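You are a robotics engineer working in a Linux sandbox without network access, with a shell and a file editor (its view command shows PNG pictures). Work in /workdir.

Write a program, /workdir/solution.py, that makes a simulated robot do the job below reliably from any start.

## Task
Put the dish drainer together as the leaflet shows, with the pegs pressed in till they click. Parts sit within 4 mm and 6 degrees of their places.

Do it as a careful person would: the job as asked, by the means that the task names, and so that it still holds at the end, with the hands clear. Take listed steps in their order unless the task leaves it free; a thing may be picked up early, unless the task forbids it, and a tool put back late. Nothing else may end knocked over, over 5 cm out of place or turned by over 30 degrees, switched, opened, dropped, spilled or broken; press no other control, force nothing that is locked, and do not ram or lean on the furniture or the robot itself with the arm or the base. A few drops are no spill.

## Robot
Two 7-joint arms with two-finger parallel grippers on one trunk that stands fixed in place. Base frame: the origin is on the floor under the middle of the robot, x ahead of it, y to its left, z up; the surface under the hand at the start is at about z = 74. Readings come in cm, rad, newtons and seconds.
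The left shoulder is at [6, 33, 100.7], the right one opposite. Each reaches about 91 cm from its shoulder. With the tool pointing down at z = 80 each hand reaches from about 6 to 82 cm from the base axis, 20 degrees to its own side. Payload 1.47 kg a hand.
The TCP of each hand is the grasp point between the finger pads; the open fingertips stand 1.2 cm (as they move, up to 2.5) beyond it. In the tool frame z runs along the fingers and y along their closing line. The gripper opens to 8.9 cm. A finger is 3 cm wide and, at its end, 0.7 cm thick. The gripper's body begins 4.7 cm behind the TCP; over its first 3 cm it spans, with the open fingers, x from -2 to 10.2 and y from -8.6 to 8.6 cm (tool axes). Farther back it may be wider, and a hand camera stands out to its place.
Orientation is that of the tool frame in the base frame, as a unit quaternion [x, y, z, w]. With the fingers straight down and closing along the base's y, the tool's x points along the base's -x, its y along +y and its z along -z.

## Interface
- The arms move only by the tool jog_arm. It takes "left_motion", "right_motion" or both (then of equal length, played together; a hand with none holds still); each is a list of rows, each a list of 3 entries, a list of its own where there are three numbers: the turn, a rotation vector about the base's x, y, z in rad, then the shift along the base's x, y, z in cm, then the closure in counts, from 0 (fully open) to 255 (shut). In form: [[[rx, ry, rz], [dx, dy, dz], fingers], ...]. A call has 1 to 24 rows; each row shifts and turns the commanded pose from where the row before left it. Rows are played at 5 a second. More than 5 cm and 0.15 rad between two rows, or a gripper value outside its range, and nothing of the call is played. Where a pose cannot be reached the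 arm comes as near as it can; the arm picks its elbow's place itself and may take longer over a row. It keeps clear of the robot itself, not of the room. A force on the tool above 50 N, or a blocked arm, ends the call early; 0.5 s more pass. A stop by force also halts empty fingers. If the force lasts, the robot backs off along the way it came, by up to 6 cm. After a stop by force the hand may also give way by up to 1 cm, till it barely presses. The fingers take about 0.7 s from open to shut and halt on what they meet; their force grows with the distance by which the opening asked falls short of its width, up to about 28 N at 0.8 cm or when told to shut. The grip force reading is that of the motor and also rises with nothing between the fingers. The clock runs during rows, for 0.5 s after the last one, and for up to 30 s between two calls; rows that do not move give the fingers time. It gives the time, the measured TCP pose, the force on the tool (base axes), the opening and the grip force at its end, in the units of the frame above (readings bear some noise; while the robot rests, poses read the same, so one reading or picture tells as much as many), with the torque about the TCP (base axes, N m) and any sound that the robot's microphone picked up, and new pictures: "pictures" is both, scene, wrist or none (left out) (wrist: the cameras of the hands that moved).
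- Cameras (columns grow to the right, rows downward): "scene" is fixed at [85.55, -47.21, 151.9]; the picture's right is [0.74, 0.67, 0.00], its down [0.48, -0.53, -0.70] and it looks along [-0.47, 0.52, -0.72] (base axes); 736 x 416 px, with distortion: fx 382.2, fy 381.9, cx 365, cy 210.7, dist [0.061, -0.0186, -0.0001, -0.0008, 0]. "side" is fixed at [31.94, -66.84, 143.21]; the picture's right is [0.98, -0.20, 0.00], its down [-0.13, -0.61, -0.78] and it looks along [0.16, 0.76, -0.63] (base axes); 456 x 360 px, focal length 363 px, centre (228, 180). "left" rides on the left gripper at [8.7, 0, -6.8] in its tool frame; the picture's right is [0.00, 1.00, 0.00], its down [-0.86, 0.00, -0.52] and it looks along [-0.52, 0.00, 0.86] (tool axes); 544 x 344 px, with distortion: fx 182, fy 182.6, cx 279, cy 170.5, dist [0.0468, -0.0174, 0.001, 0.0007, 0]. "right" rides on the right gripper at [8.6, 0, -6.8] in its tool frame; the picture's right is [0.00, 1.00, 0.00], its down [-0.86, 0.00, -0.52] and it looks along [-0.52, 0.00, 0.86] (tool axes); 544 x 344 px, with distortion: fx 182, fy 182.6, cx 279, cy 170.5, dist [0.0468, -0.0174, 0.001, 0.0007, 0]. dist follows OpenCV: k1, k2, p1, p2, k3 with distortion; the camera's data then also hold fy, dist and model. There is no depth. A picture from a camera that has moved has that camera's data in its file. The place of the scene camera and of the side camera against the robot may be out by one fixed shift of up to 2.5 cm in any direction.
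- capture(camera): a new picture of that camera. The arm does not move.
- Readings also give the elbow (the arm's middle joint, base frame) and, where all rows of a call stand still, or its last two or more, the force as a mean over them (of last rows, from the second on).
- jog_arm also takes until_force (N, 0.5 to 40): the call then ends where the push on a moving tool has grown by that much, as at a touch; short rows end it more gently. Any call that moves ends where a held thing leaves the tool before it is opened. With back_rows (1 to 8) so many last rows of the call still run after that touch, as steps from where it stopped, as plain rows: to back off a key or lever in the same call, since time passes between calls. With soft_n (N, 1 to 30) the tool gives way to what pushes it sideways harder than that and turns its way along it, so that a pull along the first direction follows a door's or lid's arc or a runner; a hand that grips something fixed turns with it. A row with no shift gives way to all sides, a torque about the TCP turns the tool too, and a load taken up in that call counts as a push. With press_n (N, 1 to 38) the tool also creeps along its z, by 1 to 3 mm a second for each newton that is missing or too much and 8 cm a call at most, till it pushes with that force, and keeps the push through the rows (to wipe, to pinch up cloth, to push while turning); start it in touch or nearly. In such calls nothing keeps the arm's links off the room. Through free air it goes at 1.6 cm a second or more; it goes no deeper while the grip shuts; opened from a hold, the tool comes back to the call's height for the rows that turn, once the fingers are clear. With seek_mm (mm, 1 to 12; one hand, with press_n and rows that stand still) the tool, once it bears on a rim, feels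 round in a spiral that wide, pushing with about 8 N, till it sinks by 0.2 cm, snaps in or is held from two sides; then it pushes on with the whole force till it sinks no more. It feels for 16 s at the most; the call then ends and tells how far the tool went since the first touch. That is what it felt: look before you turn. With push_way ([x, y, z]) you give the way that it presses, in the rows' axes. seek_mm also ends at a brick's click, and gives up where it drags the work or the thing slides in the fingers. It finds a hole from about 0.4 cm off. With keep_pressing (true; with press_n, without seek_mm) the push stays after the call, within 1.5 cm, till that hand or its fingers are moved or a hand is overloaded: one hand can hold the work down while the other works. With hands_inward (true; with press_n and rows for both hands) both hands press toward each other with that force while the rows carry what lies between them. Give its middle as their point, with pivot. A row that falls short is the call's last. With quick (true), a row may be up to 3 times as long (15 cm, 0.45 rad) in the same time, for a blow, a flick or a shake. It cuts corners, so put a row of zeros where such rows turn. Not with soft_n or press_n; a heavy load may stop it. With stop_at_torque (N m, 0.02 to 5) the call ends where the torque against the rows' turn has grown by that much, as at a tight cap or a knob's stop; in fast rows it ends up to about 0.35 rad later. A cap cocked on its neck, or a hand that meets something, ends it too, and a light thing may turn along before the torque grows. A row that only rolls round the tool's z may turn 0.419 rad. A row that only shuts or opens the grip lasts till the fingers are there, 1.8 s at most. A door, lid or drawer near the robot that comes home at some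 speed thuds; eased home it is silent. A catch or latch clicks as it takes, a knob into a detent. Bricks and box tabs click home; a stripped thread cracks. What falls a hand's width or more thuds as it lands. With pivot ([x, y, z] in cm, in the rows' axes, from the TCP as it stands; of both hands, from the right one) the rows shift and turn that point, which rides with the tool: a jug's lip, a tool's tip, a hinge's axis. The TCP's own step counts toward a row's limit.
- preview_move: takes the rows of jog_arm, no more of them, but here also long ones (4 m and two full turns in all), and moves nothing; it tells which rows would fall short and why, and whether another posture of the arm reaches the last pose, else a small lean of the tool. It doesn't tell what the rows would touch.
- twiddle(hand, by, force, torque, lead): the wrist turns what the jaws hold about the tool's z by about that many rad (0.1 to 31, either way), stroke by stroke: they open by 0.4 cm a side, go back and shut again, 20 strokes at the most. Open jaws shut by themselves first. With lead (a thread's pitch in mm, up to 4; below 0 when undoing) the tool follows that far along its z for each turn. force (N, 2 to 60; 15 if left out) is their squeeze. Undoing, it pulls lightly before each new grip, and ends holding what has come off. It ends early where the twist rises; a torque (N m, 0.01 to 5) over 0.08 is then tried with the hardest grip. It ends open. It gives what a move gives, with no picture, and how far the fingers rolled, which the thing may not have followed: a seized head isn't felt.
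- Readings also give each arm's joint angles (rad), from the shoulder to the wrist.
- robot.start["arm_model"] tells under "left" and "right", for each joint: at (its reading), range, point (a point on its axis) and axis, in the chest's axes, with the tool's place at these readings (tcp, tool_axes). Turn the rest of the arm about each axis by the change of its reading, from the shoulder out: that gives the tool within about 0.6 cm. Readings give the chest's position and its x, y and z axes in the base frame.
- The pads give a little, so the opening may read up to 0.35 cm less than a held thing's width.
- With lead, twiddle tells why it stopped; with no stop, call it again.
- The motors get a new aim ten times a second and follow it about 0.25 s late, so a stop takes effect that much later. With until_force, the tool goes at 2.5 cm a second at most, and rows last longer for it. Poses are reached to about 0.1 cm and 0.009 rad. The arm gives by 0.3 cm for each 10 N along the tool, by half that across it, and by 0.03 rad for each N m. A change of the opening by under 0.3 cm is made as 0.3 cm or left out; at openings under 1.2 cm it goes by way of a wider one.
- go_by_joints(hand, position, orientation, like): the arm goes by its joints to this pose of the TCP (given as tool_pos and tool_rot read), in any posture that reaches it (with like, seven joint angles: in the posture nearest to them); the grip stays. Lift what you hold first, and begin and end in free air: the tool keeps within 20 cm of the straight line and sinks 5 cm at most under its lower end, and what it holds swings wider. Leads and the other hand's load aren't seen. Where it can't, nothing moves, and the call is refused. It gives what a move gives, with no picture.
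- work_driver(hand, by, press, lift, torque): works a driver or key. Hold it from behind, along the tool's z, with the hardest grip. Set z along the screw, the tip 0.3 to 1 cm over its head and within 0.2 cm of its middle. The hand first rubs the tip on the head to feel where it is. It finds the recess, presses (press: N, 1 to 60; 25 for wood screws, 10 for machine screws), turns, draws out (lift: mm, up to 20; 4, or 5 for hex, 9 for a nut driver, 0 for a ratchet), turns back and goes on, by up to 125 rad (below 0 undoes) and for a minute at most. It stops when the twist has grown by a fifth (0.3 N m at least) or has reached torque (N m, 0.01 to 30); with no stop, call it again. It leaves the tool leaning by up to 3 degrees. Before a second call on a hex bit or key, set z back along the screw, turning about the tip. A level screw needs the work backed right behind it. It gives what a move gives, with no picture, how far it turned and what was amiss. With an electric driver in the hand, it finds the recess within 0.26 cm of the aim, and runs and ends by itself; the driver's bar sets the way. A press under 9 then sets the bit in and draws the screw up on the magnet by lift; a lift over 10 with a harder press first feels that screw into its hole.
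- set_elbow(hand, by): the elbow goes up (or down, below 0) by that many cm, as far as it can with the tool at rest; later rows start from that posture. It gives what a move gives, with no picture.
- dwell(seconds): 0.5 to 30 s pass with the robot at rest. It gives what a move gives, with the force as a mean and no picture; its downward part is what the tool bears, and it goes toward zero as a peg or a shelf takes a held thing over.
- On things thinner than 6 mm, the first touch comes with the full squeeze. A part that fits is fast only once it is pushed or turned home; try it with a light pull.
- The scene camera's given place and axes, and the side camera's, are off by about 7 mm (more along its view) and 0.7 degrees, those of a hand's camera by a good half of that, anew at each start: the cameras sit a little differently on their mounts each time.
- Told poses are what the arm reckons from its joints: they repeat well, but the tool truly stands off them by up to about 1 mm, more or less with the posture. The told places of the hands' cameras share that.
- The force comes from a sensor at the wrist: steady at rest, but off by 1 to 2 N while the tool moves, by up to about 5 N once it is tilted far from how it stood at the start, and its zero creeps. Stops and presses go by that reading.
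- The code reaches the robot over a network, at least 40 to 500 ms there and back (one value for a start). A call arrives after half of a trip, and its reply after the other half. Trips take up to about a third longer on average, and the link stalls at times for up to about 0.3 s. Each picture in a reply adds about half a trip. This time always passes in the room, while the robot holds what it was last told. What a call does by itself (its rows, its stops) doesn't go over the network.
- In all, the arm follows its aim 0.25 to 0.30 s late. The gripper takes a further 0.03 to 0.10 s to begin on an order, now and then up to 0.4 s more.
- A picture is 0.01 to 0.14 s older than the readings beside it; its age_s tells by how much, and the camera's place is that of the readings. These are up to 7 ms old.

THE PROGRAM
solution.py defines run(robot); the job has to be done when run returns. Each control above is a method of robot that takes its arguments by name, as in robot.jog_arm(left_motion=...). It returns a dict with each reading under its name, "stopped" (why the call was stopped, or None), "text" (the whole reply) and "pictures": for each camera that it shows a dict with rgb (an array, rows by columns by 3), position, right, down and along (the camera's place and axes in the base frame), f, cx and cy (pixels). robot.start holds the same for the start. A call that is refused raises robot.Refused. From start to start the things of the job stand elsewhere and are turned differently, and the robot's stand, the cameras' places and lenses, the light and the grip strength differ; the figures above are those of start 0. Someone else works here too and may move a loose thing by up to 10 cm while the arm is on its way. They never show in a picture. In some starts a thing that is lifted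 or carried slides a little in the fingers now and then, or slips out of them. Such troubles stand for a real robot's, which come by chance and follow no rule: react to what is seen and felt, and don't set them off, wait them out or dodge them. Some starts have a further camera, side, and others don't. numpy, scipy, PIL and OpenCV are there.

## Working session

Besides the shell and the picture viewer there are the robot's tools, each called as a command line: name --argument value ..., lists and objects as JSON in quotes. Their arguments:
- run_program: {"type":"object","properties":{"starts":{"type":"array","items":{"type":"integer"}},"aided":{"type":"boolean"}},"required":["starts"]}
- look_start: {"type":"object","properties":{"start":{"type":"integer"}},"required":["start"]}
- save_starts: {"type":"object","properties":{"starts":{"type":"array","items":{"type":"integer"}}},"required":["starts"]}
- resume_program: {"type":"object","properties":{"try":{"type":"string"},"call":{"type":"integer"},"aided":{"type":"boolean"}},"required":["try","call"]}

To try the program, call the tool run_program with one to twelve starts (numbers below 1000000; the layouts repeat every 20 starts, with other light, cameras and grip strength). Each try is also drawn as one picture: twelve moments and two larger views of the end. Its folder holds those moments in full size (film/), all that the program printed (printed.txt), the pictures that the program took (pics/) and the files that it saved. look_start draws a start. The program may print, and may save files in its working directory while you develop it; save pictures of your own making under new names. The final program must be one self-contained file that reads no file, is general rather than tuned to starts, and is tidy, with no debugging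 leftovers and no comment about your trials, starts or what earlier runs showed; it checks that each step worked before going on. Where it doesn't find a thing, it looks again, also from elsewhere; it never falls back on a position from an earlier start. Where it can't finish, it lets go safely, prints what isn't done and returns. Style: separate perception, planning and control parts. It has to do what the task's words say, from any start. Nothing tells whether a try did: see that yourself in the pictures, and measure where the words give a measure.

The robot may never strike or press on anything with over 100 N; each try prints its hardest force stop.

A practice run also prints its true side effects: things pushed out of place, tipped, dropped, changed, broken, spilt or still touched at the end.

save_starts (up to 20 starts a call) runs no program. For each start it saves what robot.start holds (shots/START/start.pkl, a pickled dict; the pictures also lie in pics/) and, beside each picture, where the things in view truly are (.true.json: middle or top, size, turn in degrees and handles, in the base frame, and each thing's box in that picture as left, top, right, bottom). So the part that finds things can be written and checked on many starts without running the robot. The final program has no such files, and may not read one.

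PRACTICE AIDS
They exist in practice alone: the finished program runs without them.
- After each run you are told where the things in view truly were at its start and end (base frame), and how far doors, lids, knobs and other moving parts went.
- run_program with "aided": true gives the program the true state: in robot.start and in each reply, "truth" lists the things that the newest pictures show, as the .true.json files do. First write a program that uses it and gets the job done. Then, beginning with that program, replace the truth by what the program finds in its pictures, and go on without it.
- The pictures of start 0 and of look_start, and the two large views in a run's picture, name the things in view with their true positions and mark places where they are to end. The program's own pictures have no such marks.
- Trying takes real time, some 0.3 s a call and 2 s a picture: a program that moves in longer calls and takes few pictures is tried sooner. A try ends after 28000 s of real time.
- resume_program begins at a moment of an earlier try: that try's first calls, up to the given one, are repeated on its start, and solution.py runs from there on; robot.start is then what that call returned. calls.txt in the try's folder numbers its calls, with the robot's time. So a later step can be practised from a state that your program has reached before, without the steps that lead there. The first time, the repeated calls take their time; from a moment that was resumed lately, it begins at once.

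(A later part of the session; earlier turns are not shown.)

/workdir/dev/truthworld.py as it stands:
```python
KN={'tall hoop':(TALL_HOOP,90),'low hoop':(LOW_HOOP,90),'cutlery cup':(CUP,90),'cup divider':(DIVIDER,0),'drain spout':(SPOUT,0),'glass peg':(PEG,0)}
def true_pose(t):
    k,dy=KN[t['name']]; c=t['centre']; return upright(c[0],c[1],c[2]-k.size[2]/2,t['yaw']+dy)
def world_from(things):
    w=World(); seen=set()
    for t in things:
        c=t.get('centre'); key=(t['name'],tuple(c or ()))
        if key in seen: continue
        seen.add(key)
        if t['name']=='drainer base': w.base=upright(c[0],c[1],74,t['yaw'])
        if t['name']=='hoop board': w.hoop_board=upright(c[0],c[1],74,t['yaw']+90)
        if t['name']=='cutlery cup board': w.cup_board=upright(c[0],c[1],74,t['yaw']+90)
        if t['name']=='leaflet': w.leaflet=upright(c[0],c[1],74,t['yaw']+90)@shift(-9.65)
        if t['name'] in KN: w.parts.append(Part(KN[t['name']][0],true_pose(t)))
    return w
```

run_program --starts '[50,51,52,53,54,55,56,57,58,59]'

```text
start 50: the program ran to its end; ended at 974 s after 648 calls; force stops 0; side effects: none; picture: runs/041_start50/film.png
truly, at the start (base frame, cm): drainer base middle [40.9, 0.5, 75.6], turned -110.0 degrees; tall hoop middle [49.3, 43.8, 79.8], turned -81.0 degrees; tall hoop middle [51.6, 28.9, 79.8], turned -81.0 degrees; tall hoop middle [35.5, 34.0, 79.8], turned -81.0 degrees; tall hoop middle [36.6, 26.6, 79.8], turned -81.0 degrees; low hoop middle [50.5, 36.3, 78.1], turned -81.0 degrees; low hoop middle [34.3, 41.4, 78.1], turned -81.0 degrees; cutlery cup middle [27.2, -28.9, 79.6], turned -71.0 degrees; cup divider middle [30.9, -38.8, 80.5], turned -90.0 degrees; drain spout middle [54.7, -46.5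, 75.6], turned -174.0 degrees; glass peg middle [51.9, -25.4, 80.8], turned 90.0 degrees; glass peg middle [51.9, -31.9, 80.8], turned 90.0 degrees; glass peg middle [51.9, -38.4, 80.8], turned 90.0 degrees; hoop board middle [43.0, 35.2, 75.6], turned -81.0 degrees; cutlery cup board middle [40.9, -33.4, 75.7], turned -90.0 degrees; leaflet middle [72.3, -6.3, 87.3], turned -90.0 degrees
truly, at the end (base frame, cm): drainer base middle [40.9, 0.5, 75.6], turned -110.0 degrees; tall hoop middle [44.7, 2.0, 79.8], turned -109.0 degrees; tall hoop middle [45.9, 5.4, 79.8], turned -109.0 degrees; tall hoop middle [47.1, 8.8, 79.8], turned -110.0 degrees; tall hoop middle [48.3, 12.2, 79.8], turned -110.0 degrees; low hoop middle [42.2, -4.8, 78.1], turned -109.0 degrees; low hoop middle [43.4, -1.3, 78.1], turned -110.0 degrees; cutlery cup middle [41.2, -11.4, 79.6], turned -110.0 degrees; cup divider middle [41.2, -11.3, 80.9], turned 70.0 degrees; drain spout middle [29.7, -14.5, 75.9], turned -110.0 degrees; glass peg middle [37.8, 13.9, 81.0], turned 71.0 degrees; glass peg middle [35.0, 5.9, 81.0], turned 40.0 degrees; glass peg middle [32.1, -2.1, 81.0], turned 41.0 degrees; pepperoni pizza slice middle [46.5, -65.0, 76.0], turned -87.0 degrees; hoop board middle [43.0, 35.2, 75.6], turned -81.0 degrees; cutlery cup board middle [40.9, -33.4, 75.7], turned -90.0 degrees
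All parts are fitted.

start 51: the program ran to its end; ended at 2040 s after 1211 calls; force stops 0; side effects: none; picture: runs/041_start51/film.png
truly, at the start (base frame, cm): drainer base middle [45.6, -9.4, 75.6], turned -93.0 degrees; tall hoop middle [54.5, 30.0, 79.8], turned -102.0 degrees; tall hoop middle [51.3, 15.3, 79.8], turned -102.0 degrees; tall hoop middle [38.0, 25.9, 79.8], turned -102.0 degrees; tall hoop middle [36.4, 18.5, 79.8], turned -102.0 degrees; low hoop middle [52.9, 22.6, 78.1], turned -102.0 degrees; low hoop middle [39.6, 33.2, 78.1], turned -102.0 degrees; cutlery cup middle [45.3, -35.4, 79.6], turned 14.0 degrees; cup divider middle [39.0, -47.6, 80.5], turned -88.0 degrees; drain spout middle [46.9, -56.2, 75.6], turned 49.0 degrees; glass peg middle [59.4, -33.3, 80.8], turned 92.0 degrees; glass peg middle [59.7, -39.8, 80.8], turned 92.0 degrees; glass peg middle [60.0, -46.3, 80.8], turned 92.0 degrees; cutlery cup board middle [48.8, -41.7, 75.7], turned -88.0 degrees; hoop board middle [45.5, 24.2, 75.6], turned -102.0 degrees; leaflet middle [79.2, 3.8, 87.3], turned -103.0 degrees
truly, at the end (base frame, cm): drainer base middle [45.6, -9.4, 75.6], turned -93.0 degrees; tall hoop middle [48.7, -6.8, 79.8], turned -93.0 degrees; tall hoop middle [48.9, -3.2, 79.8], turned -93.0 degrees; tall hoop middle [49.0, 0.4, 79.8], turned -93.0 degrees; tall hoop middle [49.2, 4.0, 79.8], turned -93.0 degrees; low hoop middle [48.4, -14.0, 78.1], turned -92.0 degrees; low hoop middle [48.6, -10.4, 78.1], turned -92.0 degrees; cutlery cup middle [38.0, -37.8, 77.7], turned -179.0 degrees; cup divider middle [39.0, -47.6, 80.5], turned -88.0 degrees; drain spout middle [39.2, -27.0, 75.9], turned -93.0 degrees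; glass peg middle [59.4, -33.3, 80.8], turned 92.0 degrees; glass peg middle [59.7, -39.8, 80.8], turned 92.0 degrees; glass peg middle [60.0, -46.3, 80.8], turned 92.0 degrees; cutlery cup board middle [48.8, -41.7, 75.7], turned -88.0 degrees
Searching, as the tall hoop slipped out of the fingers.
Searching, as the cup slipped out of the fingers.
Looking again, as the cup can't be brought to its place.
Looking again, as the cup can't be brought to its place.
Looking again, as the cup can't be brought to its place.
Looking again, as the cup can't be brought to its place.
Looking again, as the cup can't be brought to its place.
Looking again, as the cup can't be brought to its place.
Looking again, as the cup can't be brought to its place.
Looking again, as the cup can't be brought to its place.
Not fitted: cup, divider, peg, peg, peg

start 52: the program ran to its end; ended at 1268 s after 648 calls; force stops 0; side effects: none; picture: runs/041_start52/film.png
truly, at the start (base frame, cm): drainer base middle [51.8, 3.8, 75.6], turned 8.0 degrees; tall hoop middle [57.4, 46.9, 79.8], turned -80.0 degrees; tall hoop middle [59.9, 32.1, 79.8], turned -80.0 degrees; tall hoop middle [43.6, 36.9, 79.8], turned -80.0 degrees; tall hoop middle [44.9, 29.5, 79.8], turned -80.0 degrees; low hoop middle [58.6, 39.5, 78.1], turned -80.0 degrees; low hoop middle [42.4, 44.3, 78.1], turned -80.0 degrees; cutlery cup middle [54.4, -32.4, 79.6], turned -29.0 degrees; cup divider middle [42.4, -28.8, 80.5], turned -98.0 degrees; drain spout middle [35.4, -30.8, 75.7], turned -146.0 degrees; glass peg middle [65.1, -18.2, 80.8], turned 82.0 degrees; glass peg middle [64.2, -24.6, 80.8], turned 82.0 degrees; glass peg middle [63.3, -31.1, 80.8], turned 82.0 degrees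; cutlery cup board middle [53.1, -24.7, 75.7], turned -98.0 degrees; hoop board middle [51.1, 38.2, 75.6], turned -80.0 degrees; leaflet middle [84.1, 6.8, 87.3], turned -87.0 degrees
truly, at the end (base frame, cm): drainer base middle [51.8, 3.8, 75.6], turned 8.0 degrees; tall hoop middle [48.7, 6.3, 79.8], turned -172.0 degrees; tall hoop middle [45.1, 5.8, 79.8], turned -172.0 degrees; tall hoop middle [41.6, 5.3, 79.8], turned -172.0 degrees; tall hoop middle [38.0, 4.8, 79.8], turned -172.0 degrees; low hoop middle [55.8, 7.4, 78.1], turned -172.0 degrees; low hoop middle [52.3, 6.9, 78.1], turned -172.0 degrees; cutlery cup middle [62.4, 9.6, 79.6], turned 8.0 degrees; cup divider middle [62.4, 9.5, 80.9], turned -172.0 degrees; drain spout middle [70.3, 0.9, 75.9], turned 8.0 degrees; glass peg middle [41.5, -5.2, 81.0], turned 98.0 degrees; glass peg middle [49.9, -4.0, 81.0], turned 99.0 degrees; glass peg middle [58.3, -2.7, 81.0], turned 99.0 degrees; hoop board middle [51.1, 38.2, 75.6], turned -80.0 degrees
All parts are fitted.

start 53: the program ran to its end; ended at 1831 s after 1013 calls; force stops 0; side effects: none; picture: runs/041_start53/film.png
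truly, at the start (base frame, cm): drainer base middle [44.7, 3.9, 75.6], turned -97.0 degrees; tall hoop middle [52.6, 44.2, 79.8], turned -85.0 degrees; tall hoop middle [54.0, 29.2, 79.8], turned -85.0 degrees; tall hoop middle [38.2, 35.3, 79.8], turned -85.0 degrees; tall hoop middle [38.9, 27.8, 79.8], turned -85.0 degrees; low hoop middle [53.3, 36.7, 78.1], turned -85.0 degrees; low hoop middle [37.5, 42.8, 78.1], turned -85.0 degrees; cutlery cup middle [43.1, -26.4, 79.6], turned 49.0 degrees; cup divider middle [35.0, -40.5, 80.5], turned -88.0 degrees; drain spout middle [46.3, -43.1, 76.0], turned -166.0 degrees; glass peg middle [55.6, -26.4, 80.8], turned 92.0 degrees; glass peg middle [55.7, -32.9, 80.8], turned 92.0 degrees; glass peg middle [55.9, -39.4, 80.8], turned 92.0 degrees; cutlery cup board middle [44.8, -34.7, 75.7], turned -88.0 degrees; leaflet middle [71.7, -5.1, 87.3], turned -91.0 degrees; hoop board middle [45.7, 36.0, 75.6], turned -85.0 degrees
truly, at the end (base frame, cm): drainer base middle [44.5, 3.9, 75.6], turned -97.0 degrees; tall hoop middle [47.9, 6.2, 79.8], turned -97.0 degrees; tall hoop middle [48.3, 9.8, 79.8], turned -97.0 degrees; tall hoop middle [48.8, 13.4, 79.8], turned -97.0 degrees; tall hoop middle [49.2, 16.9, 79.8], turned 83.0 degrees; low hoop middle [47.0, -0.9, 78.1], turned -97.0 degrees; low hoop middle [47.4, 2.6, 78.1], turned -97.0 degrees; cutlery cup middle [47.3, -7.6, 79.6], turned 83.0 degrees; cup divider middle [47.2, -7.6, 80.9], turned 83.0 degrees; drain spout middle [36.8, -13.1, 75.9], turned -97.0 degrees; glass peg middle [38.7, 16.3, 81.0], turned 53.0 degrees; glass peg middle [37.5, 7.9, 81.0], turned 53.0 degrees; glass peg middle [36.5, -0.6, 81.0], turned 54.0 degrees; pepperoni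 pizza slice middle [46.5, -65.0, 76.0], turned -87.0 degrees; hoop board middle [45.7, 36.0, 75.6], turned -85.0 degrees; cutlery cup board middle [44.8, -34.7, 75.7], turned -88.0 degrees
Searching, as the tall hoop slipped out of the fingers.
Looking again, as the fingers missed the tall hoop.
Offering it anew, as the tall hoop has shifted in the left hand.
Searching, as the tall hoop slipped out of the fingers.
All parts are fitted.

start 54: the program ran to its end; ended at 1440 s after 824 calls; force stops 0; side effects: none; picture: runs/041_start54/film.png
truly, at the start (base frame, cm): drainer base middle [45.3, 8.0, 75.6], turned -18.0 degrees; tall hoop middle [54.3, 46.3, 79.8], turned -94.0 degrees; tall hoop middle [53.3, 31.3, 79.8], turned -94.0 degrees; tall hoop middle [38.6, 39.9, 79.8], turned -94.0 degrees; tall hoop middle [38.1, 32.4, 79.8], turned -94.0 degrees; low hoop middle [53.8, 38.8, 78.1], turned -94.0 degrees; low hoop middle [39.2, 47.4, 78.1], turned -94.0 degrees; cutlery cup middle [32.5, -16.9, 79.4], turned -125.0 degrees; cup divider middle [37.9, -35.3, 80.5], turned -87.0 degrees; drain spout middle [52.2, -33.5, 76.0], turned -73.0 degrees; glass peg middle [58.1, -20.7, 80.8], turned 93.0 degrees; glass peg middle [58.5, -27.2, 80.8], turned 93.0 degrees; glass peg middle [58.9, -33.6, 80.8], turned 93.0 degrees; hoop board middle [46.2, 39.3, 75.6], turned -94.0 degrees; cutlery cup board middle [47.6, -29.3, 75.7], turned -87.0 degrees; leaflet middle [75.9, 8.1, 87.3], turned -92.0 degrees
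truly, at the end (base frame, cm): drainer base middle [45.3, 8.0, 75.6], turned -18.0 degrees; tall hoop middle [43.6, 11.7, 79.8], turned 162.0 degrees; tall hoop middle [40.2, 12.8, 79.8], turned -18.0 degrees; tall hoop middle [36.8, 13.9, 79.8], turned -18.0 degrees; tall hoop middle [33.3, 15.0, 79.8], turned -18.0 degrees; low hoop middle [50.5, 9.6, 78.1], turned -18.0 degrees; low hoop middle [47.0, 10.6, 78.1], turned -18.0 degrees; cutlery cup middle [57.2, 8.6, 79.6], turned -18.0 degrees; cup divider middle [57.3, 8.6, 80.9], turned -18.0 degrees; drain spout middle [60.6, -2.7, 75.9], turned -18.0 degrees; glass peg middle [32.0, 4.5, 81.0], turned 72.0 degrees; glass peg middle [40.2, 1.9, 81.0], turned 88.0 degrees; glass peg middle [48.3, -0.7, 81.0], turned 73.0 degrees; hoop board middle [46.4, 39.1, 75.6], turned -94.0 degrees; pepperoni pizza slice middle [51.5, -60.0, 76.0], turned -87.0 degrees
Searching, as the tall hoop slipped out of the fingers.
Searching, as the tall hoop slipped out of the fingers.
Offering it anew, as the tall hoop has shifted in the left hand.
All parts are fitted.

start 55: the program ran to its end; ended at 930 s after 603 calls; force stops 0; side effects: none; picture: runs/041_start55/film.png
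truly, at the start (base frame, cm): drainer base middle [63.9, 0.2, 75.6], turned -109.0 degrees; tall hoop middle [67.3, 44.5, 79.8], turned -78.0 degrees; tall hoop middle [70.5, 29.9, 79.8], turned -78.0 degrees; tall hoop middle [54.0, 34.0, 79.8], turned -78.0 degrees; tall hoop middle [55.6, 26.6, 79.8], turned -78.0 degrees; low hoop middle [68.9, 37.2, 78.1], turned -78.0 degrees; low hoop middle [52.5, 41.3, 78.1], turned -78.0 degrees; cutlery cup middle [56.6, -33.2, 79.6], turned -40.0 degrees; cup divider middle [48.6, -37.6, 80.5], turned -90.0 degrees; drain spout middle [69.4, -43.6, 76.0], turned -146.0 degrees; glass peg middle [69.7, -24.1, 80.8], turned 90.0 degrees; glass peg middle [69.6, -30.6, 80.8], turned 90.0 degrees; glass peg middle [69.6, -37.1, 80.8], turned 90.0 degrees; hoop board middle [61.5, 35.6, 75.6], turned -78.0 degrees; cutlery cup board middle [58.6, -32.1, 75.7], turned -90.0 degrees; leaflet middle [94.0, 9.6, 87.3], turned -85.0 degrees
truly, at the end (base frame, cm): drainer base middle [63.9, 0.3, 75.6], turned -109.0 degrees; tall hoop middle [67.6, 1.9, 79.8], turned -109.0 degrees; tall hoop middle [68.8, 5.2, 79.8], turned -109.0 degrees; tall hoop middle [70.0, 8.6, 79.8], turned -109.0 degrees; tall hoop middle [71.1, 12.0, 79.8], turned -109.0 degrees; low hoop middle [65.2, -4.9, 78.1], turned -109.0 degrees; low hoop middle [66.5, -1.6, 78.1], turned -109.0 degrees; cutlery cup middle [64.3, -11.6, 79.6], turned -109.0 degrees; cup divider middle [64.3, -11.6, 80.9], turned -109.0 degrees; drain spout middle [52.8, -14.9, 75.9], turned -109.0 degrees; glass peg middle [60.7, 13.6, 81.0], turned 161.0 degrees; glass peg middle [57.9, 5.5, 81.0], turned 40.0 degrees; glass peg middle [55.1, -2.4, 81.0], turned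 42.0 degrees
All parts are fitted.

start 56: the program ran to its end; ended at 1177 s after 646 calls; force stops 0; side effects: none; picture: runs/041_start56/film.png
truly, at the start (base frame, cm): drainer base middle [51.8, 7.1, 75.6], turned -88.0 degrees; tall hoop middle [53.4, 47.1, 79.8], turned -94.0 degrees; tall hoop middle [52.5, 32.1, 79.8], turned -94.0 degrees; tall hoop middle [37.8, 40.6, 79.8], turned -94.0 degrees; tall hoop middle [37.3, 33.1, 79.8], turned -94.0 degrees; low hoop middle [52.9, 39.6, 78.1], turned -94.0 degrees; low hoop middle [38.3, 48.1, 78.1], turned -94.0 degrees; cutlery cup middle [36.4, -16.1, 79.5], turned -32.0 degrees; cup divider middle [32.9, -34.2, 80.5], turned -94.0 degrees; drain spout middle [60.6, -28.3, 75.6], turned -30.0 degrees; glass peg middle [54.8, -22.2, 80.8], turned 86.0 degrees; glass peg middle [54.4, -28.7, 80.8], turned 86.0 degrees; glass peg middle [53.9, -35.2, 80.8], turned 86.0 degrees; hoop board middle [45.4, 40.1, 75.6], turned -94.0 degrees; cutlery cup board middle [43.3, -29.4, 75.7], turned -94.0 degrees
truly, at the end (base frame, cm): drainer base middle [51.8, 7.1, 75.6], turned -88.0 degrees; tall hoop middle [54.6, 9.9, 79.8], turned -88.0 degrees; tall hoop middle [54.6, 13.5, 79.8], turned -88.0 degrees; tall hoop middle [54.4, 17.1, 79.8], turned -88.0 degrees; tall hoop middle [54.3, 20.7, 79.8], turned -88.0 degrees; low hoop middle [54.9, 2.7, 78.1], turned -88.0 degrees; low hoop middle [54.8, 6.3, 78.1], turned -88.0 degrees; cutlery cup middle [56.3, -4.0, 79.6], turned -88.0 degrees; cup divider middle [56.4, -3.9, 80.9], turned -88.0 degrees; drain spout middle [46.8, -11.0, 75.9], turned -88.0 degrees; glass peg middle [44.0, 18.3, 81.0], turned 62.0 degrees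; glass peg middle [44.3, 9.9, 81.0], turned 62.0 degrees; glass peg middle [44.5, 1.5, 81.0], turned 33.0 degrees; hoop board middle [45.4, 40.1, 75.6], turned -94.0 degrees; pepperoni pizza slice middle [51.5, -60.0, 76.0], turned -87.0 degrees; cutlery cup board middle [43.3, -29.4, 75.7], turned -94.0 degrees
All parts are fitted.

start 57: the program ran to its end; ended at 6146 s after 3596 calls; force stops 1, the hardest at 55 N; side effects: drainer hoop3 on the floor; picture: runs/041_start57/film.png
truly, at the start (base frame, cm): drainer base middle [60.8, -1.7, 75.6], turned -3.0 degrees; tall hoop middle [70.2, 43.3, 79.8], turned -80.0 degrees; tall hoop middle [72.8, 28.6, 79.8], turned -80.0 degrees; tall hoop middle [56.5, 33.2, 79.8], turned -80.0 degrees; tall hoop middle [57.9, 25.9, 79.8], turned -80.0 degrees; low hoop middle [71.5, 35.9, 78.1], turned -80.0 degrees; low hoop middle [55.2, 40.6, 78.1], turned -80.0 degrees; cutlery cup middle [46.5, -23.0, 79.6], turned 52.0 degrees; cup divider middle [50.4, -38.3, 80.5], turned -92.0 degrees; drain spout middle [61.8, -31.6, 76.0], turned -80.0 degrees; glass peg middle [71.8, -25.5, 80.8], turned 88.0 degrees; glass peg middle [71.6, -32.0, 80.8], turned 88.0 degrees; glass peg middle [71.4, -38.5, 80.8], turned 88.0 degrees
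truly, at the end (base frame, cm): drainer base middle [60.9, -1.7, 75.6], turned -3.0 degrees; tall hoop middle [70.2, 43.3, 79.8], turned -80.0 degrees; tall hoop middle [72.8, 28.6, 79.8], turned -80.0 degrees; tall hoop middle [59.6, -1.7, 75.2], turned -25.0 degrees; tall hoop middle [14.6, 59.1, 0.3], turned -128.0 degrees; low hoop middle [71.5, 35.9, 78.1], turned -80.0 degrees; low hoop middle [55.2, 40.6, 78.1], turned -80.0 degrees; cutlery cup middle [46.5, -23.0, 79.6], turned 52.0 degrees; cup divider middle [50.4, -38.3, 80.5], turned -92.0 degrees; drain spout middle [78.5, -8.0, 75.9], turned -3.0 degrees; glass peg middle [71.8, -25.5, 80.8], turned 88.0 degrees; glass peg middle [71.6, -32.0, 80.8], turned 88.0 degrees; glass peg middle [71.4, -38.5, 80.8], turned 88.0 degrees
truly, parts that move: pizza box right front ear turns from 90 (shut) to 0 (open) degrees: -0 at the start, -0 to -0 on the way, -0 at the end; pizza box inner wall turns from 90 (shut) to 0 (open) degrees: 0 at the start, 0 to 0 on the way, 0 at the end
Searching, as the tall hoop slipped out of the fingers.
Looking again, as the fingers missed the tall hoop.
Searching, as the tall hoop slipped out of the fingers.
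Looking again, as the fingers missed the tall hoop.
Looking again, as the hand met something on its way to the tall hoop.
Looking again, as the hand met something on its way to the tall hoop.
Looking again, as the hand met something on its way to the tall hoop.
Looking again, as the fingers missed the tall hoop.
Looking again, as the fingers missed the tall hoop.
Looking again, as the hand met something on its way to the tall hoop.
Not fitted: tall hoop, tall hoop, tall hoop, tall hoop, low hoop, low hoop, cup, divider, peg, peg, peg

start 58: the program ran to its end; ended at 989 s after 614 calls; force stops 0; side effects: none; picture: runs/041_start58/film.png
truly, at the start (base frame, cm): drainer base middle [45.1, 0.2, 75.6], turned -94.0 degrees; tall hoop middle [48.2, 41.8, 79.8], turned -92.0 degrees; tall hoop middle [47.7, 26.8, 79.8], turned -92.0 degrees; tall hoop middle [32.8, 34.8, 79.8], turned -92.0 degrees; tall hoop middle [32.6, 27.3, 79.8], turned -92.0 degrees; low hoop middle [48.0, 34.3, 78.1], turned -92.0 degrees; low hoop middle [33.0, 42.3, 78.1], turned -92.0 degrees; cutlery cup middle [42.2, -24.2, 79.6], turned -50.0 degrees; cup divider middle [31.4, -39.7, 80.5], turned -84.0 degrees; drain spout middle [31.7, -27.9, 76.0], turned 54.0 degrees; glass peg middle [51.0, -24.2, 80.8], turned 96.0 degrees; glass peg middle [51.6, -30.7, 80.8], turned 96.0 degrees; glass peg middle [52.2, -37.1, 80.8], turned 96.0 degrees; cutlery cup board middle [40.8, -33.2, 75.7], turned -84.0 degrees; leaflet middle [71.5, -1.3, 87.3], turned -92.0 degrees; hoop board middle [40.4, 34.6, 75.6], turned -92.0 degrees
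truly, at the end (base frame, cm): drainer base middle [45.1, 0.2, 75.6], turned -94.0 degrees; tall hoop middle [48.2, 2.5, 79.8], turned -94.0 degrees; tall hoop middle [48.5, 6.3, 79.8], turned -94.0 degrees; tall hoop middle [48.7, 9.9, 79.8], turned -94.0 degrees; tall hoop middle [49.0, 13.5, 79.8], turned -93.0 degrees; low hoop middle [47.8, -4.5, 78.1], turned -94.0 degrees; low hoop middle [48.0, -0.9, 78.1], turned -94.0 degrees; cutlery cup middle [48.5, -11.2, 79.6], turned -94.0 degrees; cup divider middle [48.5, -11.2, 80.9], turned 86.0 degrees; drain spout middle [38.3, -17.3, 75.9], turned -94.0 degrees; glass peg middle [38.4, 12.2, 81.0], turned 57.0 degrees; glass peg middle [37.9, 3.7, 81.0], turned 57.0 degrees; glass peg middle [37.3, -4.8, 81.0], turned 56.0 degrees; hoop board middle [40.4, 34.6, 75.6], turned -92.0 degrees; pepperoni pizza slice middle [46.5, -65.0, 76.0], turned -87.0 degrees; cutlery cup board middle [40.8, -33.2, 75.7], turned -84.0 degrees
Searching, as the low hoop slipped out of the fingers.
All parts are fitted.

start 59: the program ran to its end; ended at 853 s after 549 calls; force stops 0; side effects: none; picture: runs/041_start59/film.png
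truly, at the start (base frame, cm): drainer base middle [45.6, -16.0, 75.6], turned -178.0 degrees; tall hoop middle [51.7, 32.2, 79.8], turned -68.0 degrees; tall hoop middle [57.3, 18.3, 79.8], turned -68.0 degrees; tall hoop middle [40.4, 19.6, 79.8], turned -68.0 degrees; tall hoop middle [43.2, 12.6, 79.8], turned -68.0 degrees; low hoop middle [54.5, 25.2, 78.1], turned -68.0 degrees; low hoop middle [37.6, 26.5, 78.1], turned -68.0 degrees; cutlery cup middle [49.6, -40.2, 79.6], turned -2.0 degrees; cup divider middle [35.3, -50.5, 80.5], turned -87.0 degrees; drain spout middle [46.0, -53.4, 76.0], turned -5.0 degrees; glass peg middle [55.5, -35.8, 80.8], turned 93.0 degrees; glass peg middle [55.9, -42.3, 80.8], turned 93.0 degrees; glass peg middle [56.3, -48.8, 80.8], turned 93.0 degrees; cutlery cup board middle [45.0, -44.4, 75.7], turned -87.0 degrees; hoop board middle [47.4, 22.4, 75.6], turned -68.0 degrees; leaflet middle [77.7, -13.5, 87.3], turned -90.0 degrees
truly, at the end (base frame, cm): drainer base middle [45.6, -16.0, 75.6], turned -178.0 degrees; tall hoop middle [48.4, -18.9, 79.8], turned -178.0 degrees; tall hoop middle [52.0, -18.7, 79.8], turned -178.0 degrees; tall hoop middle [55.6, -18.6, 79.8], turned -178.0 degrees; tall hoop middle [59.2, -18.5, 79.8], turned -178.0 degrees; low hoop middle [41.2, -19.1, 78.1], turned -178.0 degrees; low hoop middle [44.8, -19.0, 78.1], turned -178.0 degrees; cutlery cup middle [34.6, -20.6, 79.6], turned -178.0 degrees; cup divider middle [34.7, -20.6, 80.9], turned 2.0 degrees; drain spout middle [27.5, -11.0, 75.9], turned -178.0 degrees; glass peg middle [56.9, -8.1, 81.0], turned 17.0 degrees; glass peg middle [48.3, -8.4, 81.0], turned 31.0 degrees; glass peg middle [39.8, -8.7, 81.0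], turned 45.0 degrees; cutlery cup board middle [45.0, -44.4, 75.7], turned -87.0 degrees
All parts are fitted.
```

```bash
cd /workdir; ls; ls dev; wc -l src/*; cat build.sh
```

```text
build.sh
dev
pics
runs
shots
solution.py
src
start0
tr.py
b1.py
b2.py
b3.py
b4.py
ba0.py
c1.py
c2.py
callno.py
cover.py
cover2.py
ed.py
endtilt.py
exp1.py
exp2.py
exp3.py
exp4.py
exp5.py
exp6.py
exp7.py
exp8.py
fake.txt
fall.py
gen.py
hooks.py
idx.py
lg.sh
lib0.py
m1.py
mech.py
mkover.py
mkres.py
mksearch.py
mont.py
moved.py
o1.py
o2.py
o3.py
o4.py
o5.py
off.py
over.pkl
plotw.py
probe.py
q1.py
q2.py
q3.py
rect.py
s1.py
s2.py
s3.py
s4.py
s5.py
s6.py
search.pkl
sh.py
t1.py
t2.py
t3.py
t4.py
t5.py
t6.py
t7.py
t8.py
t9.py
truthworld.py
v1.py
v2.py
v3.py
v4.py
v5.py
v6.py
v7.py
w1.py
w2.py
w3.py
why.py
   114 src/a_geom.py
   301 src/b_kit.py
   697 src/c_perception.py
   684 src/d_plan.py
   199 src/e_control.py
   647 src/f_job.py
  2642 total
#!/bin/bash
cd /workdir
if [ "$1" = final ]; then cat src/*.py | grep -v '#DBG' > solution.py; else cat src/*.py dev/truthworld.py $1 dev/hooks.py > solution.py; fi
python3 -c "import solution" && wc -l solution.py
```

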